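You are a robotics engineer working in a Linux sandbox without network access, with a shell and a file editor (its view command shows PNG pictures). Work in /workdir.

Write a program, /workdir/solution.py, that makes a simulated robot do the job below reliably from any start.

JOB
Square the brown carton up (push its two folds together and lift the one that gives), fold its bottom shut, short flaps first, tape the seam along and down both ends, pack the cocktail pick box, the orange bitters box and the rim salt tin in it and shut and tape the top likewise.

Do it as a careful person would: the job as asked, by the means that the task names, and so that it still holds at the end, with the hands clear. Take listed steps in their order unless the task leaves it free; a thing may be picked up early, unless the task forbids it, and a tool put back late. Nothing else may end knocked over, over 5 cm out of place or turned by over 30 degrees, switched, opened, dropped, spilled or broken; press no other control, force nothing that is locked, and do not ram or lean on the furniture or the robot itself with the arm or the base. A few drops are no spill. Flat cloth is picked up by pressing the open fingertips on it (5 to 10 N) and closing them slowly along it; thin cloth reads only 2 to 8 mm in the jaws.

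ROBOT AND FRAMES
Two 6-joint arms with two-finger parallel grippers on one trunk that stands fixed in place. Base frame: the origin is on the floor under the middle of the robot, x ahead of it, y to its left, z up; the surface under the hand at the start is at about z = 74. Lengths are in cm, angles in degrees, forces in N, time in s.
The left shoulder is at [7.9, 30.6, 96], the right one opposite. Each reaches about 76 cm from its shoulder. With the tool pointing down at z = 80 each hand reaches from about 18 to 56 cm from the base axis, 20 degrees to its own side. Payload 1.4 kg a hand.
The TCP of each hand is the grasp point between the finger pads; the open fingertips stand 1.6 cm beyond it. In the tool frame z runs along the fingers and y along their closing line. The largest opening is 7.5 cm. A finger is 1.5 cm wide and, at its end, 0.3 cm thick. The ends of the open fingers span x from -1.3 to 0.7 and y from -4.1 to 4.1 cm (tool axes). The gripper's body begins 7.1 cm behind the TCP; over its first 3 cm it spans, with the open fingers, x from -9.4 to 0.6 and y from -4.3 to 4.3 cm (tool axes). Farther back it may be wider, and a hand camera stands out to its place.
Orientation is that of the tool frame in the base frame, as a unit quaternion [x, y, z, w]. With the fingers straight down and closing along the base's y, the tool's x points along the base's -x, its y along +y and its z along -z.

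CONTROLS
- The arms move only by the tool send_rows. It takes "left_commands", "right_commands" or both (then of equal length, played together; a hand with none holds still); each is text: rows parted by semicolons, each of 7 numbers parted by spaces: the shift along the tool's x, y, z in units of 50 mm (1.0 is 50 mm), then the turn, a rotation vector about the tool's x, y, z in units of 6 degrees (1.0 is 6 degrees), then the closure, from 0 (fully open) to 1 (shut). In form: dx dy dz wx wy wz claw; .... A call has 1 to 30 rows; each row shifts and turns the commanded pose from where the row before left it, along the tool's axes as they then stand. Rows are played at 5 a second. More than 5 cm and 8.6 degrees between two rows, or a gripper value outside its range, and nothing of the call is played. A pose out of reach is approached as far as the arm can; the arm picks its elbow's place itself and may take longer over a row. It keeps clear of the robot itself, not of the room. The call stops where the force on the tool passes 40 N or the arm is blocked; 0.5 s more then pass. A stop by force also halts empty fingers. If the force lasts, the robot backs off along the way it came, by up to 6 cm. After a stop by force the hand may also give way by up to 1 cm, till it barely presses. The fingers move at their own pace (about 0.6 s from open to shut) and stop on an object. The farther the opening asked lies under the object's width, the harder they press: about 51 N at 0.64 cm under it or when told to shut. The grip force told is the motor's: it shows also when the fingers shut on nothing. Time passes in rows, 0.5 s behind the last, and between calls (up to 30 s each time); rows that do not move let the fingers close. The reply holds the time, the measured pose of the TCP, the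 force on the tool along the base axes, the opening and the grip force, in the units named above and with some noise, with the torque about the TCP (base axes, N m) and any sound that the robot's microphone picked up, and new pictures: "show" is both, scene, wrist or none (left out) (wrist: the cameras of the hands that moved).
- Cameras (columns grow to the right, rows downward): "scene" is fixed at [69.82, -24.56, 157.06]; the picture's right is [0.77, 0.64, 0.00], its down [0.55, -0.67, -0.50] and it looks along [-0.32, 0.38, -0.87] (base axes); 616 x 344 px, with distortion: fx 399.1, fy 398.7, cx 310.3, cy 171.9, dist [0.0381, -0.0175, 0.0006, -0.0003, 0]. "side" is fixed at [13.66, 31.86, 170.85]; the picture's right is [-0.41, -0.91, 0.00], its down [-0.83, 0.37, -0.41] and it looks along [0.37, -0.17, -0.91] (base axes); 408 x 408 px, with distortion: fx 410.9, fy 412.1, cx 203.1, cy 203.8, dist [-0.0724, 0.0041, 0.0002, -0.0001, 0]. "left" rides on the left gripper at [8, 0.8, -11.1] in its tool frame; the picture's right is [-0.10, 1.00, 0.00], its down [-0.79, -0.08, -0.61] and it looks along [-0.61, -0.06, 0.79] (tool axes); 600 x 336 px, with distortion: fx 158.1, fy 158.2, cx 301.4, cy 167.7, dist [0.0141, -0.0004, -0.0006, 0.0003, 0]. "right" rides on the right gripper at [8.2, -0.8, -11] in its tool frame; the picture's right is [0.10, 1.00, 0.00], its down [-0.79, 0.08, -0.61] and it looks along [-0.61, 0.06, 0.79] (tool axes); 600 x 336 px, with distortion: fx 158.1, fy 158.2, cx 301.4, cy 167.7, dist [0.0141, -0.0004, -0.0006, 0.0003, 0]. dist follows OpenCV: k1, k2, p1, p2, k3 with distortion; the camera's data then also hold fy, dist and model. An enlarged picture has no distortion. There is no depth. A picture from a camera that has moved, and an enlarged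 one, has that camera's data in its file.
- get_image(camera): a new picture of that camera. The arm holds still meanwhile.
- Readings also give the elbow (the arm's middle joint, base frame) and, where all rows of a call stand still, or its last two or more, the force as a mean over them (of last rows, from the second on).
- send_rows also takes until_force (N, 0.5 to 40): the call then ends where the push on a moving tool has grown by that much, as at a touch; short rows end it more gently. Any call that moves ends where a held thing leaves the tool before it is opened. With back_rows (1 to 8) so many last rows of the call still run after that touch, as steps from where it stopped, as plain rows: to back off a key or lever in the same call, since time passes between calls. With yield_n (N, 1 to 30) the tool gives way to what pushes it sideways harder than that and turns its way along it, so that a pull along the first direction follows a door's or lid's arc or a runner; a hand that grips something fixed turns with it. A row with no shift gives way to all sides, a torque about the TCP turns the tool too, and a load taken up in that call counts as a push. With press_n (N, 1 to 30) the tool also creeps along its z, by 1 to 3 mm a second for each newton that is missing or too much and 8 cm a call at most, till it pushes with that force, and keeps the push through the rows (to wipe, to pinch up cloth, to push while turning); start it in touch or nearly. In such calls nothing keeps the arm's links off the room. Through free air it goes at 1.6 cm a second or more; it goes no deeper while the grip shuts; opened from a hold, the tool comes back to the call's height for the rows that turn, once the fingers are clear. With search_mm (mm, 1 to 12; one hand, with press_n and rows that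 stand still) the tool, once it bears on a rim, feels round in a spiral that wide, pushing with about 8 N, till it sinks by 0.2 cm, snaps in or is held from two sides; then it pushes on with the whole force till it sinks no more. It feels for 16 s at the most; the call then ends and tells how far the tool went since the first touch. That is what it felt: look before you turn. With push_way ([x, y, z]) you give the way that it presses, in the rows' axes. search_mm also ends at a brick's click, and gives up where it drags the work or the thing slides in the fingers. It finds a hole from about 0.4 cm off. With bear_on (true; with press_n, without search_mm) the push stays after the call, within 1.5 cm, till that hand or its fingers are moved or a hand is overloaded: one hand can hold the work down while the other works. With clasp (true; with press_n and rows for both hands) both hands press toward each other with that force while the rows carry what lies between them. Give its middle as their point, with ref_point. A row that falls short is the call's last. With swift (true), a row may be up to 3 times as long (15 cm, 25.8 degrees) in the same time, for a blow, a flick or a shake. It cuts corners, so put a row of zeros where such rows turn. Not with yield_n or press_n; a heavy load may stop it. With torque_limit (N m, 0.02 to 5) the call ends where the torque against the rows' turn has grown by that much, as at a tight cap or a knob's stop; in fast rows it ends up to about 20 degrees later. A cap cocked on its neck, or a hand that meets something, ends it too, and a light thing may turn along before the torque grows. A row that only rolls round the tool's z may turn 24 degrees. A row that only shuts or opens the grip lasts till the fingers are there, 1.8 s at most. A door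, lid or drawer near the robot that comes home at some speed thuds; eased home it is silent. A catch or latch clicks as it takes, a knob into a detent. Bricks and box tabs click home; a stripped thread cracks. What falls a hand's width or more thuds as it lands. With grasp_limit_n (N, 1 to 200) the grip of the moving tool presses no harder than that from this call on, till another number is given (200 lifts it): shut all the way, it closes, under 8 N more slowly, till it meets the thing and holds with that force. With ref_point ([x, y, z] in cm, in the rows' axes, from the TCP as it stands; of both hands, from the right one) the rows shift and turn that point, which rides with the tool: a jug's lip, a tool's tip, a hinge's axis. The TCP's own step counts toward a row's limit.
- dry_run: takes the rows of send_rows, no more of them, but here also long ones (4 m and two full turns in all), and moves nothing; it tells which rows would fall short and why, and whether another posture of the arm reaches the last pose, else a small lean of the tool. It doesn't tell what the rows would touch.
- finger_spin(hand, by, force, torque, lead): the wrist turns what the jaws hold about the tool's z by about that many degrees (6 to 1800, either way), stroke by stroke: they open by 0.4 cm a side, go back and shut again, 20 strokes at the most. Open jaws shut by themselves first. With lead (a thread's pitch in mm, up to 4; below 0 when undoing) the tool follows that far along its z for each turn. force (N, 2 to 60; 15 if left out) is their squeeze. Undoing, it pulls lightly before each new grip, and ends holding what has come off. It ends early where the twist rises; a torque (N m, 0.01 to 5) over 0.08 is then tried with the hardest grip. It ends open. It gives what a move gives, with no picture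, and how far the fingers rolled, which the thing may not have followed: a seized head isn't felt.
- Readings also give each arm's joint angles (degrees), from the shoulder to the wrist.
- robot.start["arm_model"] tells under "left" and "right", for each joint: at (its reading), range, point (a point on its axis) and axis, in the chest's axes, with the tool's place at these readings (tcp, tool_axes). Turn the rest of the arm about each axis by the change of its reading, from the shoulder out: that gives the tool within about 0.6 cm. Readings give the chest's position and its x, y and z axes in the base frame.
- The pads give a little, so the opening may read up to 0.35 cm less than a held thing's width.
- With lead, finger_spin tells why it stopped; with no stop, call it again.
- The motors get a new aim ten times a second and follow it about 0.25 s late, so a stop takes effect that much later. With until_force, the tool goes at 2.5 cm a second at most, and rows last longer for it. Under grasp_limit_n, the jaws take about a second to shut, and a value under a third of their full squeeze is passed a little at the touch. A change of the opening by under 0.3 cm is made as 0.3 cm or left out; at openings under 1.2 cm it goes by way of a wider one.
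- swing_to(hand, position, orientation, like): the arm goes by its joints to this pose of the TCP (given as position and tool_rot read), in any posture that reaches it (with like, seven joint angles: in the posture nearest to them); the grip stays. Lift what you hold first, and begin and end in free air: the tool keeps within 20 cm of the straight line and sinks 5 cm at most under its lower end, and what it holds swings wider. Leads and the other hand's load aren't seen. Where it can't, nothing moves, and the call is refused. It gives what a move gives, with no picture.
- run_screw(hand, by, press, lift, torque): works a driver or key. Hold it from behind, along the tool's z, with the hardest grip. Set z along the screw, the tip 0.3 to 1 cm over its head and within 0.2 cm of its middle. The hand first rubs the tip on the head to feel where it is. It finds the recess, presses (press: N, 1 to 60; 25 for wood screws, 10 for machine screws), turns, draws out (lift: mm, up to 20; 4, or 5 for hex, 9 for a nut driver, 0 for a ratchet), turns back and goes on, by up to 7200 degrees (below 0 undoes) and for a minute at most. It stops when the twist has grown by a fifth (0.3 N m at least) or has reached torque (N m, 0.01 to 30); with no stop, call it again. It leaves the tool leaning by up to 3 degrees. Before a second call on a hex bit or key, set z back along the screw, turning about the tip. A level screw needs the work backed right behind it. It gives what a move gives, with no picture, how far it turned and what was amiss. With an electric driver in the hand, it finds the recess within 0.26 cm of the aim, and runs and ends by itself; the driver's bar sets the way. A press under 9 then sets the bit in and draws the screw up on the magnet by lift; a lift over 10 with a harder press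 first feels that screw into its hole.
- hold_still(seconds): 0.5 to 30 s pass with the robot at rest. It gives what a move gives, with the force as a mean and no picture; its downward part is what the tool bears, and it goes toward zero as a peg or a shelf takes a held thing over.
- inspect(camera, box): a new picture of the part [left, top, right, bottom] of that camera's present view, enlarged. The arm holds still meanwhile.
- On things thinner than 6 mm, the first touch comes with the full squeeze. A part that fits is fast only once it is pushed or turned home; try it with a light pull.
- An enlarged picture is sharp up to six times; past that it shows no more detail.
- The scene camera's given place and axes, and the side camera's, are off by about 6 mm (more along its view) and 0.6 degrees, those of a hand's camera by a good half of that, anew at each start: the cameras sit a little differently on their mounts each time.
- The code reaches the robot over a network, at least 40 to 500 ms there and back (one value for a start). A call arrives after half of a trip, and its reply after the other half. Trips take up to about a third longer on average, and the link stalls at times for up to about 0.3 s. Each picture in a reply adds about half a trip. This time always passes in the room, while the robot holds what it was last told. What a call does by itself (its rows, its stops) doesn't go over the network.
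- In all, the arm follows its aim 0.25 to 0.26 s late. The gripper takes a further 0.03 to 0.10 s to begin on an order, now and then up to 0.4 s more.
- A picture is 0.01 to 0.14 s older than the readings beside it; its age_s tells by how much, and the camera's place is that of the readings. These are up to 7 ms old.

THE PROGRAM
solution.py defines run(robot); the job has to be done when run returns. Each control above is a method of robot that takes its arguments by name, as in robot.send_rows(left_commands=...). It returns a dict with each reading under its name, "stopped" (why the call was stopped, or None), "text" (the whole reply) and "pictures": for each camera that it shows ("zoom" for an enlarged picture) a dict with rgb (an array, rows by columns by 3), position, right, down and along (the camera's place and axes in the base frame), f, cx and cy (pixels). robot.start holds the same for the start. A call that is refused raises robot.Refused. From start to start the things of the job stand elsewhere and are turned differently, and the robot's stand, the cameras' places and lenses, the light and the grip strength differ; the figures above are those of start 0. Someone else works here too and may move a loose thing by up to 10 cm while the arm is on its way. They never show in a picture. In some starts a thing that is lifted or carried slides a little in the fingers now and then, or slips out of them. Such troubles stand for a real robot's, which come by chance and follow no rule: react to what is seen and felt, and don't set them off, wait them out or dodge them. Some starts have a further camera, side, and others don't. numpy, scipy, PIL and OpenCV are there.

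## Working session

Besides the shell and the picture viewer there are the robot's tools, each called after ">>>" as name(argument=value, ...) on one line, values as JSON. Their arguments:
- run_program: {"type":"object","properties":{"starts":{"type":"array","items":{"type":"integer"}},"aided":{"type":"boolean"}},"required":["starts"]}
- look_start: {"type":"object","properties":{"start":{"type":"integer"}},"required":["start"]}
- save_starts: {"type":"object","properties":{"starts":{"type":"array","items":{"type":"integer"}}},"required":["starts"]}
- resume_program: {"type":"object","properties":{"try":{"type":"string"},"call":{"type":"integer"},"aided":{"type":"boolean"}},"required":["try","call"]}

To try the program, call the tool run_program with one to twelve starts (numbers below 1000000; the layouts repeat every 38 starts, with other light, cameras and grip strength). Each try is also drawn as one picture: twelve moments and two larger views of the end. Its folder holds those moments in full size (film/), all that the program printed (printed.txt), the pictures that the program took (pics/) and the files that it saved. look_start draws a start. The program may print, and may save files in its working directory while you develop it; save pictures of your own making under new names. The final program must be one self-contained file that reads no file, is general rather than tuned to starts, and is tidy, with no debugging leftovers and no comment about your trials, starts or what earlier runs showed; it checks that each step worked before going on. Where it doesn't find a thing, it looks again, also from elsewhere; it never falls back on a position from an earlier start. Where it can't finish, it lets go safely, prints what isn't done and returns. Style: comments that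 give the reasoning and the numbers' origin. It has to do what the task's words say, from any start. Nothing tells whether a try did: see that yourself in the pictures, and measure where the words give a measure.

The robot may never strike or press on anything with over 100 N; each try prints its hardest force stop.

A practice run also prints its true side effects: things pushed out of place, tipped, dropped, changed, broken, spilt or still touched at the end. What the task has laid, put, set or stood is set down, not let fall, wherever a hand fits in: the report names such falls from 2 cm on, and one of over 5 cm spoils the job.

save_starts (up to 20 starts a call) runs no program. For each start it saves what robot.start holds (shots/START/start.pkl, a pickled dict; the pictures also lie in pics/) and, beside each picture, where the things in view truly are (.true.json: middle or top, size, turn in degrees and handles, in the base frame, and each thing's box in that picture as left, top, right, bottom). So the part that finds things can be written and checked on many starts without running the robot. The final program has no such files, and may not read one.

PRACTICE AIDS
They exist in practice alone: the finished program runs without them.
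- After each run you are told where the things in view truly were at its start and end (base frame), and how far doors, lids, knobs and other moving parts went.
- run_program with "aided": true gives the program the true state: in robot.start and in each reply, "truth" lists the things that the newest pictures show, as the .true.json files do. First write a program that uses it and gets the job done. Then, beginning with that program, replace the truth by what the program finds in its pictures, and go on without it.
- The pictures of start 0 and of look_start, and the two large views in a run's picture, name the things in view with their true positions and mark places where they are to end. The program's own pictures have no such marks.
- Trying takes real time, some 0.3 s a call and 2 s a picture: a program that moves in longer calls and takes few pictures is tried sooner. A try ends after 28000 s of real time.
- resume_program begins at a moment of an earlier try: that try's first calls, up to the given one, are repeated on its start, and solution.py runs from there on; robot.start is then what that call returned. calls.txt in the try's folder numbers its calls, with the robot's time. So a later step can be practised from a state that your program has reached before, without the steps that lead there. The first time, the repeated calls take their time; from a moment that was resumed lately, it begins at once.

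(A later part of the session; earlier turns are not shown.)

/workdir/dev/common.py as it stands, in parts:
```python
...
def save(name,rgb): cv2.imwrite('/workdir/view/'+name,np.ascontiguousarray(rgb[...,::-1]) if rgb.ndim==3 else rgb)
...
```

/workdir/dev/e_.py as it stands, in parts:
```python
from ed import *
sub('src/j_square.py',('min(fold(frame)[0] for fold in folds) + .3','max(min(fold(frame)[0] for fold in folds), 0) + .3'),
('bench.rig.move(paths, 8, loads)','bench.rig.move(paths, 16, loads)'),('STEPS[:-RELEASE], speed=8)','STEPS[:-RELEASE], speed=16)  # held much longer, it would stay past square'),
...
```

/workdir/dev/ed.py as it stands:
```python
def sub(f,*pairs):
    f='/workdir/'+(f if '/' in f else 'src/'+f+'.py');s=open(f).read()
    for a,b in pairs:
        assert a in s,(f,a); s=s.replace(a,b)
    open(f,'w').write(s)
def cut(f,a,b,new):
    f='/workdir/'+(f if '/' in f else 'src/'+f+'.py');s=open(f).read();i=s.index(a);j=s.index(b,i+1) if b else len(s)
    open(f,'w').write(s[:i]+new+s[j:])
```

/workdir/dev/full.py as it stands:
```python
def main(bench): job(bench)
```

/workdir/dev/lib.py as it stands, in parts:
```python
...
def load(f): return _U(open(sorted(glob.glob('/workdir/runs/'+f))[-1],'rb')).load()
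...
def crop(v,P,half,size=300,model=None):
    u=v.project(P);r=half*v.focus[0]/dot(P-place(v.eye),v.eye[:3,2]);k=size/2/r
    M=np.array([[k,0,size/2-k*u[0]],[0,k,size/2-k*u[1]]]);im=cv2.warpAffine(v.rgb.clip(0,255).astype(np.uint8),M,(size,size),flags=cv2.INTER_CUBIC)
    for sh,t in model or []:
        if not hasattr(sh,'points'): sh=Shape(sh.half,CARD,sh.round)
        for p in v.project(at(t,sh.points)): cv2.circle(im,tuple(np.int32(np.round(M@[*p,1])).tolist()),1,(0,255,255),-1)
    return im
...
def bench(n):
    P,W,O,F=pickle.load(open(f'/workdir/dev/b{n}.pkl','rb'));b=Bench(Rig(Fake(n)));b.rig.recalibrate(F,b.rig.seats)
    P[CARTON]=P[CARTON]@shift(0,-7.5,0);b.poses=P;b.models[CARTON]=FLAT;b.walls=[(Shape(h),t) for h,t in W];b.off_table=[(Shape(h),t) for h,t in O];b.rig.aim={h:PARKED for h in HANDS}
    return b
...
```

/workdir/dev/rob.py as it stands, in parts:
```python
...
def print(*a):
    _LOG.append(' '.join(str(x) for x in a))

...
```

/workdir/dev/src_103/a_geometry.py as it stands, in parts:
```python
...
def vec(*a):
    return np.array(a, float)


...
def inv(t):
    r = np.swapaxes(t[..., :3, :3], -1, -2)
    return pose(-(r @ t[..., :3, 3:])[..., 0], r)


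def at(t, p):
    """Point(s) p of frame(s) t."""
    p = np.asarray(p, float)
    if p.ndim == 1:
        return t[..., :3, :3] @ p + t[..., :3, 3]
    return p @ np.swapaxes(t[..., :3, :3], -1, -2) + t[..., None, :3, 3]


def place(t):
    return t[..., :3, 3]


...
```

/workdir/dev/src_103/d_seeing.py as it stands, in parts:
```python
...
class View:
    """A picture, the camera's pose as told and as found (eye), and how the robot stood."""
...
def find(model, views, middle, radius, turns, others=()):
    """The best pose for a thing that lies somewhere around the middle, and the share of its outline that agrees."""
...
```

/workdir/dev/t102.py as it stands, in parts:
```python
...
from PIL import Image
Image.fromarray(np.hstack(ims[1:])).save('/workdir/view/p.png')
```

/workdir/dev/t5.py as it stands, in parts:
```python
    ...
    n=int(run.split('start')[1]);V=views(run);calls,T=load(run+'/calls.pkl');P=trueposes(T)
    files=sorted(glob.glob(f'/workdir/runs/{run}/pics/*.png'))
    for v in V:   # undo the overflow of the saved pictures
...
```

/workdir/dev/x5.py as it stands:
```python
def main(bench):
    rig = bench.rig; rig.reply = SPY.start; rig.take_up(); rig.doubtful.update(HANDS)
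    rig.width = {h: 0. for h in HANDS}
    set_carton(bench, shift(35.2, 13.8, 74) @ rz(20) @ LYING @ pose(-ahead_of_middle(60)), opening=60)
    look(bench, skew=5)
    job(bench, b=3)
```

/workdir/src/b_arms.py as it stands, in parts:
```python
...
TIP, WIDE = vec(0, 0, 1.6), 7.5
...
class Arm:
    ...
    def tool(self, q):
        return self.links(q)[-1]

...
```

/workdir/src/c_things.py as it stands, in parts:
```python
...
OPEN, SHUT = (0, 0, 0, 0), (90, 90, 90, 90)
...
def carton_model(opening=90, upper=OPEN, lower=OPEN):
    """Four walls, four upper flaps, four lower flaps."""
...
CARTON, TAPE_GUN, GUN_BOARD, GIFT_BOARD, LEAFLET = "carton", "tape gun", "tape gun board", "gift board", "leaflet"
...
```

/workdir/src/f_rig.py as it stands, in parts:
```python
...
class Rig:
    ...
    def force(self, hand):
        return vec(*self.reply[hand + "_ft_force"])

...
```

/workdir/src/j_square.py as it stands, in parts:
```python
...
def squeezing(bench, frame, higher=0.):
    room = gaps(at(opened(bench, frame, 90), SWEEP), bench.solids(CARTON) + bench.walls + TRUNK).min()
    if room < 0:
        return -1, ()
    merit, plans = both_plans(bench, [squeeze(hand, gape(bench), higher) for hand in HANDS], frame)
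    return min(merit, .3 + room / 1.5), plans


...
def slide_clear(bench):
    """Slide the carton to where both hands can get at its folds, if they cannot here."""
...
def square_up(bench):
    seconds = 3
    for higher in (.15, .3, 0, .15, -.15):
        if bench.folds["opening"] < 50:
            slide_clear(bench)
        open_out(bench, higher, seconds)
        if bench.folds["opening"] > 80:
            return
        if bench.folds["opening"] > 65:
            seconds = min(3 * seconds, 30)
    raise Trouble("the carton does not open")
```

>>> resume_program(try="104_start425", call=145, aided=true)

```text
start 425: the program ran to its end; ended at 348 s after 30 calls; force stops 0; side effects: none; picture: runs/106_start425/film.png
truly, at the start (base frame, cm): brown carton middle [41.3, 7.4, 74.2], turned -50.0 degrees; cocktail pick box middle [38.1, 35.5, 76.0], turned 94.0 degrees; brown carton inside top [37.8, 4.5, 81.8], turned -50.0 degrees; orange bitters box middle [29.1, 35.0, 76.9], turned 94.0 degrees; rim salt tin middle [47.4, 36.1, 76.8], turned 94.0 degrees; brown carton left bottom flap middle [32.8, 4.2, 74.8], turned to 0.0 degrees (shut 90.0, open 0.0); gift board middle [38.6, 35.6, 74.4], turned 94.0 degrees; brown carton front bottom flap middle [34.5, 1.7, 74.2], turned to 0.0 degrees (shut 90.0, open 0.0); brown carton left wall middle [39.3, 9.7, 74.8], turned to 2.0 degrees (shut 90.0, open 0.0); brown carton back bottom flap middle [44.1, -9.8, 75.1], turned to 0.0 degrees (shut 90.0, open 0.0); brown carton left top flap middle [45.9, 15.1, 74.8], turned to 0.0 degrees (shut 90.0, open 0.0); brown carton front top flap middle [48.1, 13.1, 74.2], turned to 0.0 degrees (shut 90.0, open 0.0); brown carton back wall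 middle [50.9, -4.1, 75.1], turned to 178.0 degrees (shut 90.0, open 0.0); brown carton back top flap middle [57.7, 1.5, 75.1], turned to 0.0 degrees (shut 90.0, open 0.0); red tape gun middle [43.4, -33.6, 77.8], turned 2.0 degrees; tape gun board middle [43.9, -33.9, 74.4], turned -88.0 degrees
truly, at the end (base frame, cm): brown carton middle [35.2, 13.8, 74.2], turned -70.0 degrees; cocktail pick box middle [38.1, 35.5, 76.0], turned 94.0 degrees; brown carton inside top [31.0, 12.2, 81.8], turned -70.0 degrees; orange bitters box middle [29.1, 35.0, 76.9], turned 94.0 degrees; rim salt tin middle [47.4, 36.1, 76.8], turned 94.0 degrees; brown carton back bottom flap middle [29.4, 3.7, 87.6], turned to 0.0 degrees (shut 90.0, open 0.0); brown carton back wall middle [37.8, 6.8, 87.6], turned to 119.9 degrees (shut 90.0, open 0.0); brown carton left bottom flap middle [24.9, 17.4, 81.0], turned to 0.0 degrees (shut 90.0, open 0.0); brown carton left wall middle [32.8, 20.3, 81.0], turned to 60.1 degrees (shut 90.0, open 0.0); brown carton back top flap middle [46.1, 9.8, 87.6], turned to 0.1 degrees (shut 90.0, open 0.0); brown carton left top flap middle [40.8, 23.1, 80.9], turned to 1.6 degrees (shut 90.0, open 0.0); brown carton right bottom flap middle [32.2, -2.6, 80.8], turned to 1.0 degrees (shut 90.0, open 0.0); brown carton front bottom flap middle [26.9, 10.7, 74.2], turned to 0.4 degrees (shut 90.0, open 0.0); brown carton right wall middle [40.2, 0.3, 80.8], turned to 60.1 degrees (shut 90.0, open 0.0); brown carton front top flap middle [43.6, 16.8, 74.2], turned to 0.3 degrees (shut 90.0, open 0.0); brown carton right top flap middle [48.2, 3.2, 80.8], turned to -0.0 degrees (shut 90.0, open 0.0)
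truly, parts that move: brown carton left bottom flap turns from 90 (shut) to 0 (open) degrees: 0 at the start, 0 to 0 on the way, 0 at the end; brown carton front bottom flap turns from 90 (shut) to 0 (open) degrees: 0 at the start, 0 to 0.4 on the way, 0.4 at the end; brown carton left wall turns from 90 (shut) to 0 (open) degrees: 2 at the start, 2 to 135 on the way, 60.1 at the end; brown carton back bottom flap turns from 90 (shut) to 0 (open) degrees: 0 at the start, 0 to 0 on the way, 0 at the end; brown carton left top flap turns from 90 (shut) to 0 (open) degrees: 0 at the start, 0 to 1.6 on the way, 1.6 at the end; brown carton front top flap turns from 90 (shut) to 0 (open) degrees: 0 at the start, 0 to 0.4 on the way, 0.3 at the end; brown carton back wall turns from 90 (shut) to 0 (open) degrees: 178 at the start, 45 to 178 on the way, 119.9 at the end; brown carton back top flap turns from 90 (shut) to 0 (open) degrees: 0 at the start, 0 to 0.1 on the way, 0.1 at the end
```

```bash
cd /workdir/dev; ./A 106_start425 60 400 150 | head -50
```

```text
106 == s2 fold its bottom shut 0s cpu 1
106 MISHAP Troublethe hands cannot get at the carton to square it up begin:1485 < open_out:1874 < square_up:1894 < stand_up:1667 < fold_shut:2052
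112 MISHAP Troublethe hands cannot get at the carton to square it up begin:1485 < open_out:1874 < square_up:1894 < stand_up:1667 < fold_shut:2052
116 MISHAP Troublethe hands cannot get at the carton to square it up begin:1485 < open_out:1874 < square_up:1894 < stand_up:1667 < fold_shut:2052
120 MISHAP Troublethe hands cannot get at the carton to square it up begin:1485 < open_out:1874 < square_up:1894 < stand_up:1667 < fold_shut:2052
124 MISHAP Troublethe hands cannot get at the carton to square it up begin:1485 < open_out:1874 < square_up:1894 < stand_up:1667 < fold_shut:2052
128 MISHAP Troublethe hands cannot get at the carton to square it up begin:1485 < open_out:1874 < square_up:1894 < stand_up:1667 < fold_shut:2052
128 GAVE UP fold its bottom shut the hands cannot get at the carton to square it up
```

```bash
cd /workdir/dev; cat > t105.py <<'E'
from lib import *
import sys
run,a,b=sys.argv[1],int(sys.argv[2]),int(sys.argv[3])
calls,T=pickle.load(open(f'/workdir/runs/{run}/calls.pkl','rb'));B=load(run+'/'+sys.argv[4]);K=B.poses[CARTON]
for n,k,r in calls:
    if a<=n<=b and 'time' in r:
        B.rig.reply=r
        print(n,*[f"{at(inv(K)@B.rig.tool(h),TIP).round(1)} z{(inv(K)@B.rig.tool(h))[:3,2].round(1)} x{(inv(K)@B.rig.tool(h))[:3,0].round(1)} F{(B.rig.force(h)@K[:3,:3]).round()}" for h in HANDS])
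E
python3 t105.py 105_start425 104 127 'cp_s2*' | sed 's/\. / /g;s/  */ /g;s/\[ /[/g'; grep -h -A3 "carry it" ../runs/09[0-2]*/log.txt ../runs/08[6-9]*/log.txt | grep -c "74.[0-9] y.* t [0-9] W.*b 0 0 0 0"; for d in ../runs/09[0-2]* ../runs/08[6-9]*; do awk '/== s2/{f=1} /fold it/{f=0} f&&/ look /{for(i=1;i<=NF;i++) if($i=="W") printf "%s/%s ", $(i-1), $(i+1)} END{printf "| "}' $d/log.txt; done
```

```text
104 [-0.3 13.2 3.2] z[-0.8 -0.6 -0 ] x[0.2 -0.4 0.9] F[-2 1 0.] [-0.2 -13.3 3.2] z[-0.4 0.6 -0.7] x[-0.7 0.3 0.7] F[1 0 -0.]
109 [-0.2 10.9 3.3] z[-0.8 -0.6 -0 ] x[0.2 -0.4 0.9] F[1 4 -0.] [-0.5 -10.9 3.2] z[-0.4 0.6 -0.7] x[-0.7 0.3 0.7] F[-0 -5 0.]
110 [10.9 9.7 2.2] z[-0.8 -0.6 -0 ] x[0.3 -0.4 0.9] F[1 0 0.] [10.1 -9.5 3.5] z[-0.4 0.6 -0.7] x[-0.6 0.3 0.7] F[1 -0 -1.]
111 [10.9 9.7 2.2] z[-0.8 -0.6 -0 ] x[0.3 -0.4 0.9] F[2 -0 0.] [10.1 -9.5 3.5] z[-0.4 0.6 -0.7] x[-0.6 0.3 0.7] F[2 -0 -1.]
112 [9 9.8 -0.2] z[-0.8 -0.6 -0 ] x[0.3 -0.4 0.9] F[0 -1 0.] [8.4 -9.3 1 ] z[-0.4 0.7 -0.7] x[-0.6 0.3 0.7] F[1 1 2.]
113 [7.8 13.1 0.2] z[-0.8 -0.6 -0 ] x[0.2 -0.4 0.9] F[-0 0 0.] [8 -13.2 0.1] z[-0.4 0.6 -0.7] x[-0.7 0.3 0.7] F[1 2 2.]
118 [-0.3 16.3 1.6] z[-0.2 -0.9 0.3] x[-0.8 0.4 0.4] F[1 -1 0.] [8 -13.2 0.1] z[-0.4 0.6 -0.7] x[-0.7 0.3 0.7] F[0 2 2.]
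119 [-0.3 16.3 1.6] z[-0.2 -0.9 0.3] x[-0.8 0.4 0.4] F[0 1 1.] [-0.3 -9.6 5.7] z[-0.2 0.9 -0.4] x[-0.9 0.1 0.5] F[1 2 1.]
124 [-0.1 14.3 2.4] z[-0.2 -0.9 0.3] x[-0.9 0.3 0.4] F[1 5 -1.] [-0.4 -7.3 5 ] z[-0.2 0.9 -0.4] x[-0.8 0.1 0.5] F[-1 -7 -2.]
125 [15.1 14.3 2.8] z[-0.2 -0.9 0.3] x[-0.9 0.3 0.4] F[-2 1 -1.] [15 -7.2 5.5] z[-0.2 0.9 -0.4] x[-0.8 0.1 0.5] F[-0 -2 1.]
126 [9.8 14.3 1.7] z[-0.2 -0.9 0.3] x[-0.8 0.3 0.4] F[0 2 0.] [9.8 -7.3 4.5] z[-0.2 0.9 -0.4] x[-0.8 0.1 0.5] F[-0 -2 0.]
127 [8.1 13.9 -0.7] z[-0.2 -0.9 0.3] x[-0.9 0.3 0.4] F[1 3 1.] [8.1 -7.6 1.8] z[-0.2 0.9 -0.4] x[-0.8 0.1 0.5] F[0 -4 -1.]
101
| | | | | | | | | | | | | | | | | | | | | | | | | | | | | | | | | | | | | | | | | | | | | | | | | | | | | | | | | | | awk: fatal: cannot open file `../runs/090_start220/log.txt' for reading: No such file or directory
awk: fatal: cannot open file `../runs/089_start178/log.txt' for reading: No such file or directory
awk: fatal: cannot open file `../runs/089_start183/log.txt' for reading: No such file or directory
```

```bash
cd /workdir/dev; for d in ../runs/09[0-2]* ../runs/08[6-9]*; do [ -f $d/log.txt ] && awk '/fold it [0-9]/{f=0} /== s2/{f=1;g=1} /== s[3-9]/{f=0} f&&/ look /{for(i=1;i<=NF;i++) if($i=="W") {s=$(i-1) "/" $(i+1); if(s!=l) printf "%s ", s; l=s}} END{if(g) printf "| "}' $d/log.txt; done
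```

```text
0/91 90/91 | 0/91 90/85 | 0/90 90/91 | 0/90 0/80 90/69 | 0/90 90/92 | 0/89 90/87 | 0/90 90/65 | 0/90 90/90 | 0/90 90/89 90/88 | 0/89 90/90 | 0/91 90/93 | 0/90 90/92 | 0/90 90/88 | 0/90 90/68 | 0/90 90/88 | 0/91 90/89 | 0/90 90/88 | 0/90 90/90 | 0/90 90/92 | 0/90 90/92 | 0/90 90/85 | 0/90 90/67 | 0/91 90/84 | 0/91 90/80 | 0/90 90/74 | 0/90 90/66 | 0/89 90/87 | 0/90 90/91 | 0/91 90/65 | 0/91 90/71 | 0/90 90/91 | 0/91 90/84 | 0/90 90/91 | 0/91 90/82 | 0/91 90/66 | 0/91 90/69 | 0/90 90/93 | 0/88 90/86 | 0/90 90/90 | 0/90 90/94 | 0/90 90/89 | 0/91 0/78 90/68 | 0/90 90/68 | 0/90 90/88 | 0/91 90/67 | 0/90 90/89 | 0/90 90/68 | 0/90 0/84 90/75 | 0/91 90/89 | 0/90 90/80 | 0/91 90/93 | 0/91 1/82 0/84 90/65 | 0/90 90/91 | 0/90 90/90 | 0/91 90/81 | 
```

```bash
cd /workdir/dev; cat > e_tmp.py <<'E'
from ed import *
sub('j_square',('''        if bench.folds["opening"] < 50:
            slide_clear(bench)''','''        if bench.folds["opening"] < 50 or not squeezing(bench, bench.poses[CARTON])[1]:  # sliding presses it flat again
            slide_clear(bench)'''))
E
python3 e_tmp.py; ./B x5.py 105_start425 s2
```

```text
/workdir/runs/105_start425/cp_s2_102.pkl
```

>>> resume_program(try="104_start425", call=145, aided=true)

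```text
start 425: the program ran to its end; ended at 705 s after 199 calls; force stops 0; side effects: none; picture: runs/107_start425/film.png
truly, at the start (base frame, cm): brown carton middle [41.3, 7.4, 74.2], turned -50.0 degrees; cocktail pick box middle [38.1, 35.5, 76.0], turned 94.0 degrees; brown carton inside top [37.8, 4.5, 81.8], turned -50.0 degrees; orange bitters box middle [29.1, 35.0, 76.9], turned 94.0 degrees; rim salt tin middle [47.4, 36.1, 76.8], turned 94.0 degrees; brown carton left bottom flap middle [32.8, 4.2, 74.8], turned to 0.0 degrees (shut 90.0, open 0.0); gift board middle [38.6, 35.6, 74.4], turned 94.0 degrees; brown carton front bottom flap middle [34.5, 1.7, 74.2], turned to 0.0 degrees (shut 90.0, open 0.0); brown carton left wall middle [39.3, 9.7, 74.8], turned to 2.0 degrees (shut 90.0, open 0.0); brown carton back bottom flap middle [44.1, -9.8, 75.1], turned to 0.0 degrees (shut 90.0, open 0.0); brown carton left top flap middle [45.9, 15.1, 74.8], turned to 0.0 degrees (shut 90.0, open 0.0); brown carton front top flap middle [48.1, 13.1, 74.2], turned to 0.0 degrees (shut 90.0, open 0.0); brown carton back wall middle [50.9, -4.1, 75.1], turned to 178.0 degrees (shut 90.0, open 0.0); brown carton back top flap middle [57.7, 1.5, 75.1], turned to 0.0 degrees (shut 90.0, open 0.0); red tape gun middle [43.4, -33.6, 77.8], turned 2.0 degrees; tape gun board middle [43.9, -33.9, 74.4], turned -88.0 degrees
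truly, at the end (base frame, cm): brown carton middle [27.6, 7.2, 86.6], turned -73.0 degrees; cocktail pick box middle [38.1, 36.2, 76.0], turned 95.0 degrees; brown carton inside top [34.9, 9.4, 91.1], turned -73.0 degrees; orange bitters box middle [29.2, 35.3, 76.9], turned 96.0 degrees; rim salt tin middle [47.4, 37.0, 76.8], turned 95.0 degrees; brown carton front bottom flap middle [30.5, 8.1, 94.0], turned to 52.8 degrees (shut 90.0, open 0.0); brown carton left bottom flap middle [32.9, 15.7, 91.2], turned to 92.1 degrees (shut 90.0, open 0.0); brown carton back bottom flap middle [39.6, 10.1, 94.0], turned to 52.7 degrees (shut 90.0, open 0.0); brown carton left wall middle [32.0, 19.4, 86.6], turned to 87.4 degrees (shut 90.0, open 0.0); brown carton right bottom flap middle [37.2, 2.6, 91.2], turned to 91.1 degrees (shut 90.0, open 0.0); brown carton back wall middle [42.5, 11.0, 86.6], turned to 92.6 degrees (shut 90.0, open 0.0); brown carton left top flap middle [32.0, 19.4, 78.2], turned to -0.5 degrees (shut 90.0, open 0.0); brown carton right wall middle [38.1, -1.1, 86.6], turned to 87.4 degrees (shut 90.0, open 0.0); brown carton front top flap middle [27.6, 7.2, 77.8], turned to -0.0 degrees (shut 90.0, open 0.0); brown carton back top flap middle [42.4, 11.0, 77.8], turned to 1.8 degrees (shut 90.0, open 0.0); brown carton right top flap middle [38.1, -1.1, 78.2], turned to -0.0 degrees (shut 90.0, open 0.0)
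truly, parts that move: brown carton left bottom flap turns from 90 (shut) to 0 (open) degrees: 0 at the start, -0.3 to 152.2 on the way, 92.1 at the end; brown carton front bottom flap turns from 90 (shut) to 0 (open) degrees: 0 at the start, 0 to 90.4 on the way, 52.8 at the end; brown carton left wall turns from 90 (shut) to 0 (open) degrees: 2 at the start, 2 to 135 on the way, 87.4 at the end; brown carton back bottom flap turns from 90 (shut) to 0 (open) degrees: 0 at the start, -0.3 to 90.4 on the way, 52.7 at the end; brown carton left top flap turns from 90 (shut) to 0 (open) degrees: 0 at the start, -6 to 1.6 on the way, -0.5 at the end; brown carton front top flap turns from 90 (shut) to 0 (open) degrees: 0 at the start, -0.3 to 6.7 on the way, -0 at the end; brown carton back wall turns from 90 (shut) to 0 (open) degrees: 178 at the start, 45 to 178 on the way, 92.6 at the end; brown carton back top flap turns from 90 (shut) to 0 (open) degrees: 0 at the start, -2.4 to 3.2 on the way, 1.8 at the end
```

```bash
cd /workdir/dev; ./A 107_start425 60 500 130 "follow\|felt" | head -50
```

```text
106 == s2 fold its bottom shut 0s cpu 1
106 slide -1 0.96 [36.8 10.4 81.8] [38. 6. 81.8] -10.0
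106 slide it 1.00
125 look [8.7 3.5] [0.2 -0.6] 18.53 0.5 |C 37.2 12.3 74.2 y -84.0 t 0 W 18 b 0 1 1 0 t 0 0 1 -1
125 square it up 0.65
143 opened 35 0.91 [0.2 -0.3 0.2 -0.2 -0.4 -1. 6.8] |C 37.1 12.1 74.4 y -85.0 t 1 W 42 b 0 1 1 0 t 0 0 1 -
148 opened 70 0.82 [0.8 -1. 0.6 -0.6 -2.1 -2. 6.3] |C 36.9 11.5 74.8 y -85.0 t 3 W 77 b 0 1 1 0 t 0 0 1 -1
151 |C 37.5 9.5 81.5 y -86.0 t 44 W 135 b 0 1 1 0 t 0 0 1 -1
156 look [1.2 8.2 8.2 8.1 1.9 1.6 0.7 0.7] [-0.8 5.2] 90.61 0.3 |C 37.2 10.3 74.2 y -86.0 t 0 W 91 b 0 1 0 0 t 0 0 1 -1
156 carry it 1.00
163 |C 37.2 10.3 74.2 y -85.0 t 0 W 92 b 0 1 0 0 t 0 0 1 -1
164 |C 26.2 8.8 89.0 y -85.0 t 94 W 93 b 0 1 0 0 t 0 0 1 -1
170 look [7.8 1.1 1. 2.5 0.6 0.6 0.8 0.7] [-0.7 -0.] 91.22 0.4 |C 28.8 9.6 86.6 y -86.0 t 90 W 91 b 0 1 0 0 t 0 0 - 2
170 fold it 0.69
194 |C 28.4 9.1 86.7 y -83.0 t 90 W 89 b 0 152 0 0 t 0 0 1 1
199 look [8. 8.4 8.2 8. 8.4 8.2] [-0.4 -0.8] 88.75 [96] 0.4 |C 28.4 8.6 86.6 y -82.0 t 90 W 89 b 0 91 0 0 t 0 0 1 -
199 fold it 0.69
227 |C 28.3 9.3 86.7 y -82.0 t 90 W 88 b 152 91 0 0 t 0 0 1 1
232 look [7.4 8.2 7.4 7.5 8.2 7.4] [-0.3 0.9] 87.64 [87.9] 0.4 |C 28.0 9.9 86.6 y -83.0 t 90 W 87 b 92 91 0 0 t 0 0 1 1
232 fold it 1.00
251 |C 28.2 9.9 86.6 y -84.0 t 90 W 88 b 92 91 0 90 t 0 0 1 3
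256 look [7.3 8.6 7.7 7.3 8.6 7.3] [-0.2 -0.1] 87.30 [51.7] 0.3 |C 27.9 9.9 86.6 y -84.0 t 90 W 87 b 92 91 0 53 t 0 0 1 1
256 position -1 0.86 [35. 9] 106 96
256 carry it 1.00
265 |C 28.0 10.0 86.7 y -84.0 t 90 W 87 b 92 91 0 53 t 0 0 1 1
266 |C 27.2 7.1 88.2 y -73.0 t 93 W 87 b 92 91 0 53 t 0 0 1 1
272 look [6.9 6.4] [0.1 0.2] 87.14 0.3 |C 27.4 7.2 86.6 y -73.0 t 90 W 87 b 92 91 0 53 t 0 0 1 1
272 fold it 0.86
289 |C 27.6 7.2 86.6 y -73.0 t 90 W 88 b 92 91 90 53 t 0 0 0 2
294 look [7.4 9. 7.9 7.4 9. 7.9] [0.2 0.1] 87.62 [52.9] 0.3 |C 27.6 7.2 86.6 y -73.0 t 90 W 87 b 92 91 53 53 t 0 0 0 2
294 DONE 343s
```

```bash
cd /workdir/dev; cat U; sed -n 146,262p ../src/m_tape.py; ls ../runs/104_start400/pics | tail -30 | tr '\n' ' '; cat ../runs/104_start400/pics/$(ls ../runs/104_start400/pics | grep json | tail -1)
```

```text
#!/bin/bash
# U run from to: compact unaided log
/workdir/dev/G $1 400 | awk -v a=$2 -v b=$3 '$1+0>=a && $1+0<=b' | sed -E 's/ *\|C.*//; s/\[\] *//; s/\.\]/]/g; s/[(),]//g' | grep -v "follow\|heard rip$\|heard rip rip\|^[0-9]* *$\|mend\|look \[[0-9. ]\{1,4\}\] \[[-0. 123]*\]" | cut -c1-${4:-130}
    with bench.attempt(plans):
        if holder in plans:
            bench.play([holder], STEPS[:1])
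        bench.stand_by(LEFT, gun)
    return whole


def lay_strip(bench):
    """One pass of the gun. Tells for each stretch of its way whether the tape has run in one piece."""
    held = bench.held[RIGHT][1]
    plans = begin(bench, seam_planner(held, bench), "tape it")
    (_, top, far_end), frame = taping(bench, held), plans[0].frames[0]
    along, last = best_plan(bench, RIGHT, top, frame)[1], both_plans(bench, far_end, frame, most=None)[1]
    if not along or not last:
        raise Trouble("the gun cannot get along the seam")
    if has_slid(bench):
        raise Trouble("the gun has slid in the fingers")
    if not all(ran := start_strip(bench, plans)):
        return ran
    set_carton(bench, upper=SHUT)
    bench.stand_by(LEFT, along[0])
    bench.play(along, STEPS[:], speed=4)
    return ran + [has_run(bench), end_strip(bench, last)]


def shows_tape(bench, views, face, along):
    """Tell whether a band along the x of this face of the carton is of a clearly stronger colour than the card beside it.

    If the views do not show the face, a hand's camera is brought round to it. What none can see is given the benefit of the doubt.
    """
    face, (x, y) = bench.poses[CARTON] @ face, np.meshgrid(along, (-1.2, 1.2, -5, 5))
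    points, middle, side = at(face, np.stack([x, y, 0 * x], -1)), at(face, np.mean(along) * EX), face[:3, 2]

    def more_views():
        for slant, hand in itertools.product((55, 74), HANDS):
            for posture in lookouts(bench, hand, middle, 2, side, slant):
                with contextlib.suppress(Trouble):
                    bench.go(hand, posture)
                    view = bench.rig.view(hand)
                    bench.stand_by(hand)
                    yield [view]

    for some in itertools.chain([views], more_views()):
        if some := [view for view in some if unit(place(view.eye) - middle) @ side > cos(75)]:
            strength = np.ma.array([norm(view.read(view.chroma, view.project(points))) for view in some],
                                   mask=[~view.shows(points, bench.solids(CARTON)) for view in some])
            ratios = strength[:, :2] / np.ma.median(strength[:, 2:], (1, 2), keepdims=True)
            if ratios.count() > len(along):
                note('tape ratio', float(np.ma.median(ratios)), *[view.camera for view in some])
                return np.ma.median(ratios) > 1.2
    note('tape unseen')
    return True


def is_taped(bench):
    views = look(bench, alternatives=[dict(upper=(54, 90, 54, 90))])
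    halves = [(rz(turn) @ SEAM, np.arange(1, 10., 2)) for turn in (0, 180)]
    legs = [(face @ shift(END, 0, 0) @ ry(90), np.linspace(2.5, 3.7, 5)) for face, _ in halves]
    return all(shows_tape(bench, views, *band) for band in halves + legs)


def side_by_side(bench, grasp, frame, t):
    """The plan for taking the gun in the pose t, with the carton in that frame."""
    balls = BALLS[TAPE_GUN]
    if (gaps(at(t, balls[:, :3]), moved(frame, bench.models[CARTON])) - balls[:, 3]).min() < 1:
        return -1, ()
    return gun_taking(supposing(bench, {CARTON: frame}), grasp, t)


def station_planner(grasp, rests, bench):
    """The planner for taping in a place that leaves the gun free to be taken in all the poses of some rest."""
    seam = seam_planner(inv(grasp), bench)

    def plan(frame):
        merit, plans = seam(frame)
        free = plans and any(all(side_by_side(bench, grasp, frame, t)[1] for t in rest) for rest in rests)
        return (merit, plans) if free else (-1, ())
    return plan


def lay_out(bench):
    """Bring the gun and the carton to places that suit one way of holding the gun. Returns the planner for taking it so."""
    for grasp in GUN_GRASPS:
        taking = functools.partial(gun_taking, bench, grasp)
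        if taking(bench.poses[TAPE_GUN])[0] < .3:  # the gun is moved first, since the carton may hem it in
            judges, gunless = judges_of_place(bench, TAPE_GUN, taking), supposing(bench, {TAPE_GUN: AWAY})
            rests = (t @ MISSES for t in resting_places(bench, TAPE_GUN) if all(judge(t) > .3 for judge in judges))
            planning = functools.partial(station_planner, grasp, list(itertools.islice(rests, 60)))
            spot = working_place(gunless, planning)
            if planning(gunless)(spot)[1]:
                within_reach(bench, TAPE_GUN, functools.partial(side_by_side, bench, grasp, spot))
        t = bench.poses[TAPE_GUN]
        if taking(t)[1] and position(bench, functools.partial(station_planner, grasp, [[t]]))(bench.poses[CARTON])[1]:
            return taking
    raise Trouble("there is no room for taping")


def tape_seam(bench):
    for _ in range(3):
        fold_shut(bench)
        rest, = reach_for(bench, TAPE_GUN, lay_out(bench))
        take(bench, TAPE_GUN, rest)
        ran = lay_strip(bench)
        set_down(bench, rest)
        bench.draw_back()
        if is_taped(bench) and all(ran):
            set_carton(bench, upper=SHUT)
            return
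        if upright(bench) and not any(ran):  # a flap may stand up farther than the pictures tell
            fold_pair(bench, {0: LEVEL, 2: LEVEL})
    raise Trouble("the tape does not stick")


def put_gun_back(bench):
    home, t = bench.homes[TAPE_GUN], bench.poses[TAPE_GUN]
    if norm(place(t) - place(home)) > 2 or abs(wrap(heading(t) - heading(home))) > 12:
        transfer(bench, TAPE_GUN, home)
758_left.json 758_left.png 759_right.json 759_right.png 760_right.json 760_right.png 791_scene.json 791_scene.png 792_side.json 792_side.png 793_left.json 793_left.png 794_right.json 794_right.png 796_scene.json 796_scene.png 797_side.json 797_side.png 798_left.json 798_left.png 799_right.json 799_right.png 810_scene.json 810_scene.png 811_side.json 811_side.png 812_left.json 812_left.png 813_right.json 813_right.png {"position": [25.74, -29.83, 93.54], "right": [0.1698, 0.9854, -0.0076], "down": [0.7688, -0.1277, 0.6267], "along": [0.6166, -0.1122, -0.7793], "f": 158.1, "cx": 301.4, "cy": 167.7, "fy": 158.2, "dist": [0.0141, -0.0004, -0.0006, 0.0003, 0], "model": "radial", "age_s": 0.022}
```

```bash
cd /workdir/dev; cat > endv.py <<'E'
from lib import *
import sys
from PIL import Image
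rows=[]
for d in sorted(glob.glob(f'/workdir/runs/{sys.argv[1]}*')):
    if d.split('start')[1] in sys.argv[2:]: continue
    F=sorted(glob.glob(d+'/pics/*.png'),key=lambda f:int(os.path.basename(f).split('_')[0]));V=[]
    for cam in ('scene','side','left','right'):
        f=[f for f in F if f.endswith(cam+'.png')][-1]
        v=View(cam,dict(json.load(open(f[:-3]+'json')),rgb=np.array(Image.open(f))[...,:3]),None);v.balls=np.array([[0,0,-99.]]);v.radii=np.array([1.]);V.append(v)
    t,_=find(carton_model(90,SHUT,SHUT),V[:1],vec(42,0,79.2),28,range(0,180,8));P=place(t)
    r=np.hstack([crop(v,P,16,160) for v in V]);cv2.putText(r,d.split('start')[1],(2,12),0,.45,(255,255,0));rows.append(r)
if len(rows)%2: rows.append(0*rows[0])
Image.fromarray(np.vstack([np.hstack(rows[i:i+2]) for i in range(0,len(rows),2)])).save('/workdir/view/p.png')
E
python3 endv.py 104 422 425
```

```text
(no output)
```

View /workdir/view/p.png

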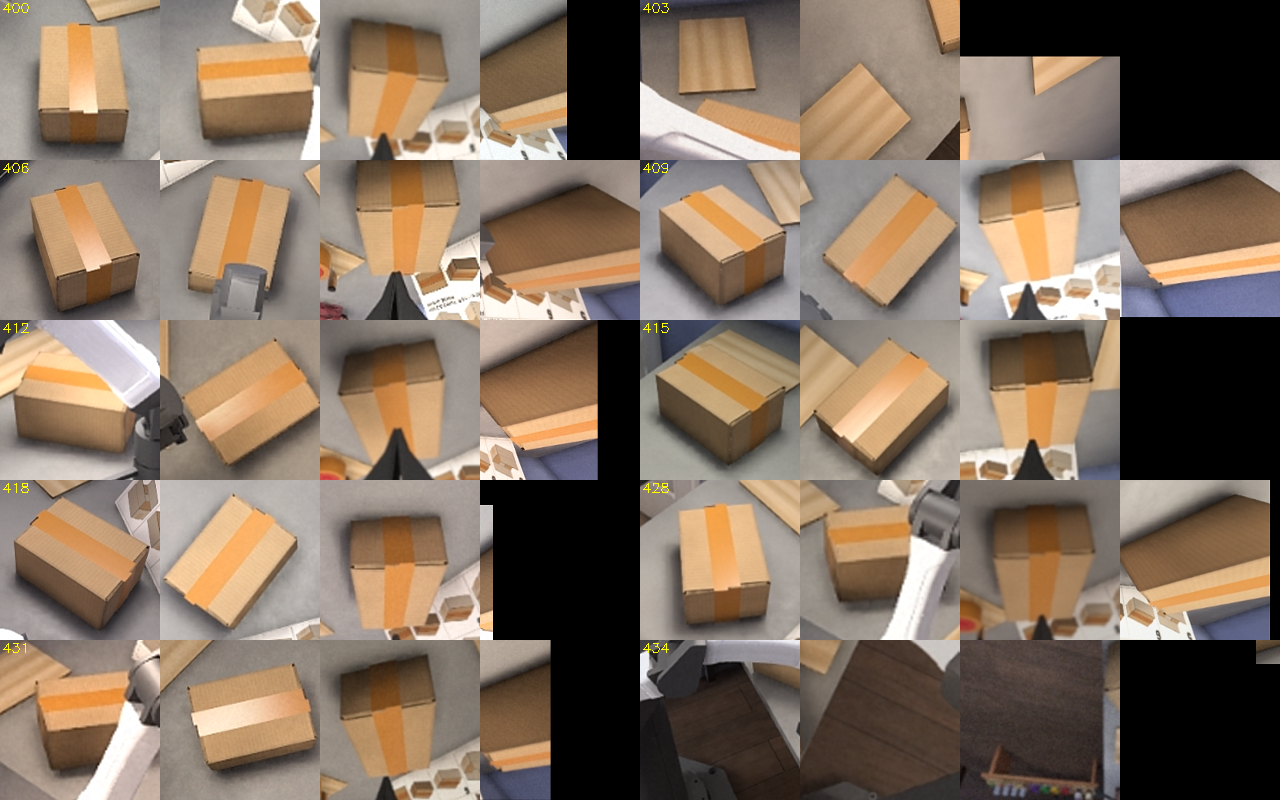

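```bash
cd /workdir/dev; sed -i 's/V\[:1\],vec(42,0,79.2),28/V[:2],vec(42,0,79.2),20/' endv.py; cp -r ../src src_108; ./B full.py
```

```text
(no output)
```

>>> run_program(starts=[458,459,461,465,468,470,473,475,477,484,487,493], aided=true)

```text
start 458: the program ran to its end; ended at 1471 s after 721 calls; force stops 0; side effects: none; picture: runs/108_start458/film.png
truly, at the start (base frame, cm): brown carton middle [37.1, 4.4, 74.2], turned -74.0 degrees; cocktail pick box middle [53.5, 39.4, 76.0], turned 143.0 degrees; brown carton inside top [32.8, 3.2, 81.8], turned -74.0 degrees; orange bitters box middle [48.2, 32.1, 76.9], turned 143.0 degrees; rim salt tin middle [59.1, 46.9, 76.8], turned 143.0 degrees; brown carton left bottom flap middle [28.1, 5.0, 74.8], turned to 0.0 degrees (shut 90.0, open 0.0); brown carton front bottom flap middle [28.5, 2.0, 74.2], turned to 0.0 degrees (shut 90.0, open 0.0); brown carton left wall middle [36.3, 7.3, 74.8], turned to 2.0 degrees (shut 90.0, open 0.0); brown carton back bottom flap middle [32.7, -12.5, 75.1], turned to 0.0 degrees (shut 90.0, open 0.0); brown carton back wall middle [41.2, -10.0, 75.1], turned to 178.0 degrees (shut 90.0, open 0.0); brown carton right bottom flap middle [33.9, -15.3, 74.4], turned to -0.0 degrees (shut 90.0, open 0.0); brown carton left top flap middle [44.4, 9.6, 74.8], turned to 0.0 degrees (shut 90.0, open 0.0); brown carton front top flap middle [45.6, 6.8, 74.2], turned to 0.0 degrees (shut 90.0, open 0.0); brown carton back top flap middle [49.7, -7.6, 75.1], turned to 0.0 degrees (shut 90.0, open 0.0); gift board middle [53.8, 39.8, 74.4], turned 143.0 degrees; red tape gun middle [45.5, -35.1, 77.8], turned 10.0 degrees
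truly, at the end (base frame, cm): brown carton middle [37.9, 3.5, 79.2], turned 162.0 degrees; brown carton right top flap middle [33.9, 12.7, 83.9], turned to 90.0 degrees (shut 90.0, open 0.0); brown carton back top flap middle [41.9, 14.3, 84.3], turned to 90.3 degrees (shut 90.0, open 0.0); brown carton right wall middle [30.3, 14.0, 79.2], turned to 91.8 degrees (shut 90.0, open 0.0); brown carton front top flap middle [39.0, 7.1, 84.3], turned to 90.2 degrees (shut 90.0, open 0.0); brown carton back wall middle [43.1, 17.9, 79.2], turned to 88.2 degrees (shut 90.0, open 0.0); brown carton left top flap middle [47.0, 8.7, 83.9], turned to 90.0 degrees (shut 90.0, open 0.0); brown carton left wall middle [50.6, 7.4, 79.2], turned to 91.8 degrees (shut 90.0, open 0.0); red tape gun middle [45.6, -35.1, 77.8], turned 10.0 degrees
truly, parts that move: brown carton left bottom flap turns from 90 (shut) to 0 (open) degrees: 0 at the start, 0 to 151.7 on the way, 89.7 at the end; brown carton front bottom flap turns from 90 (shut) to 0 (open) degrees: 0 at the start, -8.1 to 90.4 on the way, 90 at the end; brown carton left wall turns from 90 (shut) to 0 (open) degrees: 2 at the start, 2 to 135 on the way, 91.8 at the end; brown carton back bottom flap turns from 90 (shut) to 0 (open) degrees: 0 at the start, 0 to 90.4 on the way, 90.2 at the end; brown carton back wall turns from 90 (shut) to 0 (open) degrees: 178 at the start, 45 to 178 on the way, 88.2 at the end; brown carton right bottom flap turns from 90 (shut) to 0 (open) degrees: -0 at the start, -0 to 153.8 on the way, 89.7 at the end; brown carton left top flap turns from 90 (shut) to 0 (open) degrees: 0 at the start, 0 to 147.5 on the way, 90 at the end; brown carton front top flap turns from 90 (shut) to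 0 (open) degrees: 0 at the start, -3.2 to 90.3 on the way, 90.2 at the end

start 459: the program ran to its end; ended at 1642 s after 780 calls; force stops 0; side effects: none; picture: runs/108_start459/film.png
truly, at the start (base frame, cm): cocktail pick box middle [58.7, -1.2, 76.0], turned -112.0 degrees; brown carton inside top [32.2, -12.7, 81.8], turned -139.0 degrees; orange bitters box middle [67.0, -4.6, 76.9], turned -112.0 degrees; rim salt tin middle [50.0, 2.2, 76.8], turned -112.0 degrees; brown carton back wall middle [23.8, -25.9, 75.1], turned to 178.0 degrees (shut 90.0, open 0.0); brown carton back top flap middle [29.6, -32.6, 75.1], turned to 0.0 degrees (shut 90.0, open 0.0); brown carton front top flap middle [40.9, -22.8, 74.2], turned to 0.0 degrees (shut 90.0, open 0.0); brown carton left wall middle [37.4, -14.1, 74.8], turned to 2.0 degrees (shut 90.0, open 0.0); brown carton back bottom flap middle [18.0, -19.2, 75.1], turned to 0.0 degrees (shut 90.0, open 0.0); brown carton left top flap middle [42.9, -20.5, 74.8], turned to 0.0 degrees (shut 90.0, open 0.0); brown carton left bottom flap middle [31.8, -7.7, 74.8], turned to 0.0 degrees (shut 90.0, open 0.0); brown carton front bottom flap middle [29.3, -9.4, 74.2], turned to 0.0 degrees (shut 90.0, open 0.0); gift board middle [58.2, -1.1, 74.4], turned -112.0 degrees; red tape gun middle [8.6, -52.9, 77.8], turned -30.0 degrees; carton leaflet middle [56.0, -53.5, 87.3], turned -131.0 degrees; tape gun board middle [8.8, -53.4, 74.4], turned -120.0 degrees
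truly, at the end (base frame, cm): brown carton middle [43.8, -10.6, 79.2], turned -66.0 degrees; brown carton back top flap middle [33.6, -15.9, 84.3], turned to 90.2 degrees (shut 90.0, open 0.0); brown carton right top flap middle [39.6, -20.4, 83.9], turned to 90.0 degrees (shut 90.0, open 0.0); brown carton left top flap middle [34.3, -7.7, 83.9], turned to 90.2 degrees (shut 90.0, open 0.0); brown carton front top flap middle [40.3, -12.2, 84.3], turned to 90.3 degrees (shut 90.0, open 0.0); brown carton back wall middle [30.1, -17.5, 79.2], turned to 92.5 degrees (shut 90.0, open 0.0); brown carton right wall middle [41.3, -23.8, 79.2], turned to 87.5 degrees (shut 90.0, open 0.0); brown carton left wall middle [32.5, -4.3, 79.2], turned to 87.5 degrees (shut 90.0, open 0.0)
truly, parts that move: brown carton back wall turns from 90 (shut) to 0 (open) degrees: 178 at the start, 45 to 178 on the way, 92.5 at the end; brown carton back top flap turns from 90 (shut) to 0 (open) degrees: 0 at the start, 0 to 90.4 on the way, 90.2 at the end; brown carton front top flap turns from 90 (shut) to 0 (open) degrees: 0 at the start, -1.2 to 90.3 on the way, 90.3 at the end; brown carton left wall turns from 90 (shut) to 0 (open) degrees: 2 at the start, 2 to 135 on the way, 87.5 at the end; brown carton back bottom flap turns from 90 (shut) to 0 (open) degrees: 0 at the start, -8.9 to 90.4 on the way, 90 at the end; brown carton left top flap turns from 90 (shut) to 0 (open) degrees: 0 at the start, 0 to 149.8 on the way, 90.2 at the end; brown carton left bottom flap turns from 90 (shut) to 0 (open) degrees: 0 at the start, 0 to 151.5 on the way, 89.7 at the end; brown carton front bottom flap turns from 90 (shut) to 0 (open) degrees: 0 at the start, 0 to 90.4 on the way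, 90 at the end

start 461: the program ran to its end; ended at 1433 s after 700 calls; force stops 0; side effects: none; picture: runs/108_start461/film.png
truly, at the start (base frame, cm): brown carton middle [35.7, 10.9, 74.2], turned -84.0 degrees; cocktail pick box middle [45.3, 38.0, 76.0], turned -115.0 degrees; brown carton inside top [31.3, 10.4, 81.8], turned -84.0 degrees; orange bitters box middle [53.4, 34.1, 76.9], turned -115.0 degrees; rim salt tin middle [36.9, 42.0, 76.8], turned -115.0 degrees; brown carton back bottom flap middle [28.5, -5.0, 75.1], turned to 0.0 degrees (shut 90.0, open 0.0); brown carton front bottom flap middle [26.9, 9.9, 74.2], turned to 0.1 degrees (shut 90.0, open 0.0); brown carton back wall middle [37.4, -4.0, 75.1], turned to 178.0 degrees (shut 90.0, open 0.0); brown carton left bottom flap middle [26.9, 13.0, 74.8], turned to 0.0 degrees (shut 90.0, open 0.0); brown carton left wall middle [35.4, 13.9, 74.8], turned to 2.0 degrees (shut 90.0, open 0.0); gift board middle [44.8, 38.2, 74.4], turned -115.0 degrees; brown carton back top flap middle [46.2, -3.0, 75.1], turned to 0.0 degrees (shut 90.0, open 0.0); brown carton front top flap middle [44.5, 11.9, 74.2], turned to 0.1 degrees (shut 90.0, open 0.0); brown carton left top flap middle [43.8, 14.8, 74.8], turned to 0.0 degrees (shut 90.0, open 0.0); red tape gun middle [38.0, -26.8, 77.8], turned 10.0 degrees; tape gun board middle [38.5, -27.0, 74.4], turned -80.0 degrees
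truly, at the end (base frame, cm): brown carton middle [48.2, 9.7, 79.2], turned -34.0 degrees; brown carton left top flap middle [38.5, 7.1, 83.9], turned to 90.0 degrees (shut 90.0, open 0.0); brown carton left wall middle [35.3, 9.1, 79.2], turned to 87.5 degrees (shut 90.0, open 0.0); brown carton back top flap middle [42.3, -0.2, 84.3], turned to 90.3 degrees (shut 90.0, open 0.0); brown carton front top flap middle [46.0, 6.5, 84.3], turned to 90.3 degrees (shut 90.0, open 0.0); brown carton back wall middle [40.1, -3.4, 79.2], turned to 92.5 degrees (shut 90.0, open 0.0); red tape gun middle [38.3, -26.7, 77.8], turned 10.0 degrees; brown carton right top flap middle [49.8, -0.8, 83.9], turned to 90.0 degrees (shut 90.0, open 0.0); tape gun board middle [38.5, -27.0, 74.4], turned -80.0 degrees; brown carton right wall middle [53.0, -2.8, 79.2], turned to 87.5 degrees (shut 90.0, open 0.0); gift board middle [44.8, 38.2, 74.4], turned -115.0 degrees
truly, parts that move: brown carton back bottom flap turns from 90 (shut) to 0 (open) degrees: 0 at the start, 0 to 90.4 on the way, 90 at the end; brown carton front bottom flap turns from 90 (shut) to 0 (open) degrees: 0.1 at the start, 0.1 to 90.4 on the way, 89.9 at the end; brown carton back wall turns from 90 (shut) to 0 (open) degrees: 178 at the start, 45 to 178 on the way, 92.5 at the end; brown carton left bottom flap turns from 90 (shut) to 0 (open) degrees: 0 at the start, 0 to 154.4 on the way, 89.7 at the end; brown carton left wall turns from 90 (shut) to 0 (open) degrees: 2 at the start, 2 to 135 on the way, 87.5 at the end; brown carton back top flap turns from 90 (shut) to 0 (open) degrees: 0 at the start, -3.8 to 90.3 on the way, 90.3 at the end; brown carton front top flap turns from 90 (shut) to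 0 (open) degrees: 0.1 at the start, -1.5 to 90.3 on the way, 90.3 at the end; brown carton left top flap turns from 90 (shut) to 0 (open) degrees: 0 at the start, 0 to 120.1 on the way, 90 at the end

start 465: the program ran to its end; ended at 1403 s after 711 calls; force stops 0; side effects: none; picture: runs/108_start465/film.png
truly, at the start (base frame, cm): cocktail pick box middle [48.6, -1.2, 76.0], turned 33.0 degrees; brown carton inside top [23.6, -13.0, 81.8], turned -139.0 degrees; orange bitters box middle [43.7, 6.4, 76.9], turned 33.0 degrees; rim salt tin middle [53.7, -9.0, 76.8], turned 33.0 degrees; brown carton left top flap middle [34.4, -20.7, 74.8], turned to 0.0 degrees (shut 90.0, open 0.0); brown carton front top flap middle [32.4, -23.0, 74.2], turned to 0.0 degrees (shut 90.0, open 0.0); brown carton left bottom flap middle [23.1, -8.0, 74.8], turned to 0.0 degrees (shut 90.0, open 0.0); brown carton back top flap middle [21.2, -32.9, 75.1], turned to 0.0 degrees (shut 90.0, open 0.0); brown carton front bottom flap middle [20.6, -9.7, 74.2], turned to 0.0 degrees (shut 90.0, open 0.0); brown carton left wall middle [28.8, -14.3, 74.8], turned to 2.0 degrees (shut 90.0, open 0.0); carton leaflet middle [50.1, -49.7, 87.3], turned -142.0 degrees; brown carton back wall middle [15.3, -26.3, 75.1], turned to 178.0 degrees (shut 90.0, open 0.0); gift board middle [48.9, -1.6, 74.4], turned 33.0 degrees; brown carton back bottom flap middle [9.4, -19.6, 75.1], turned to 0.0 degrees (shut 90.0, open 0.0)
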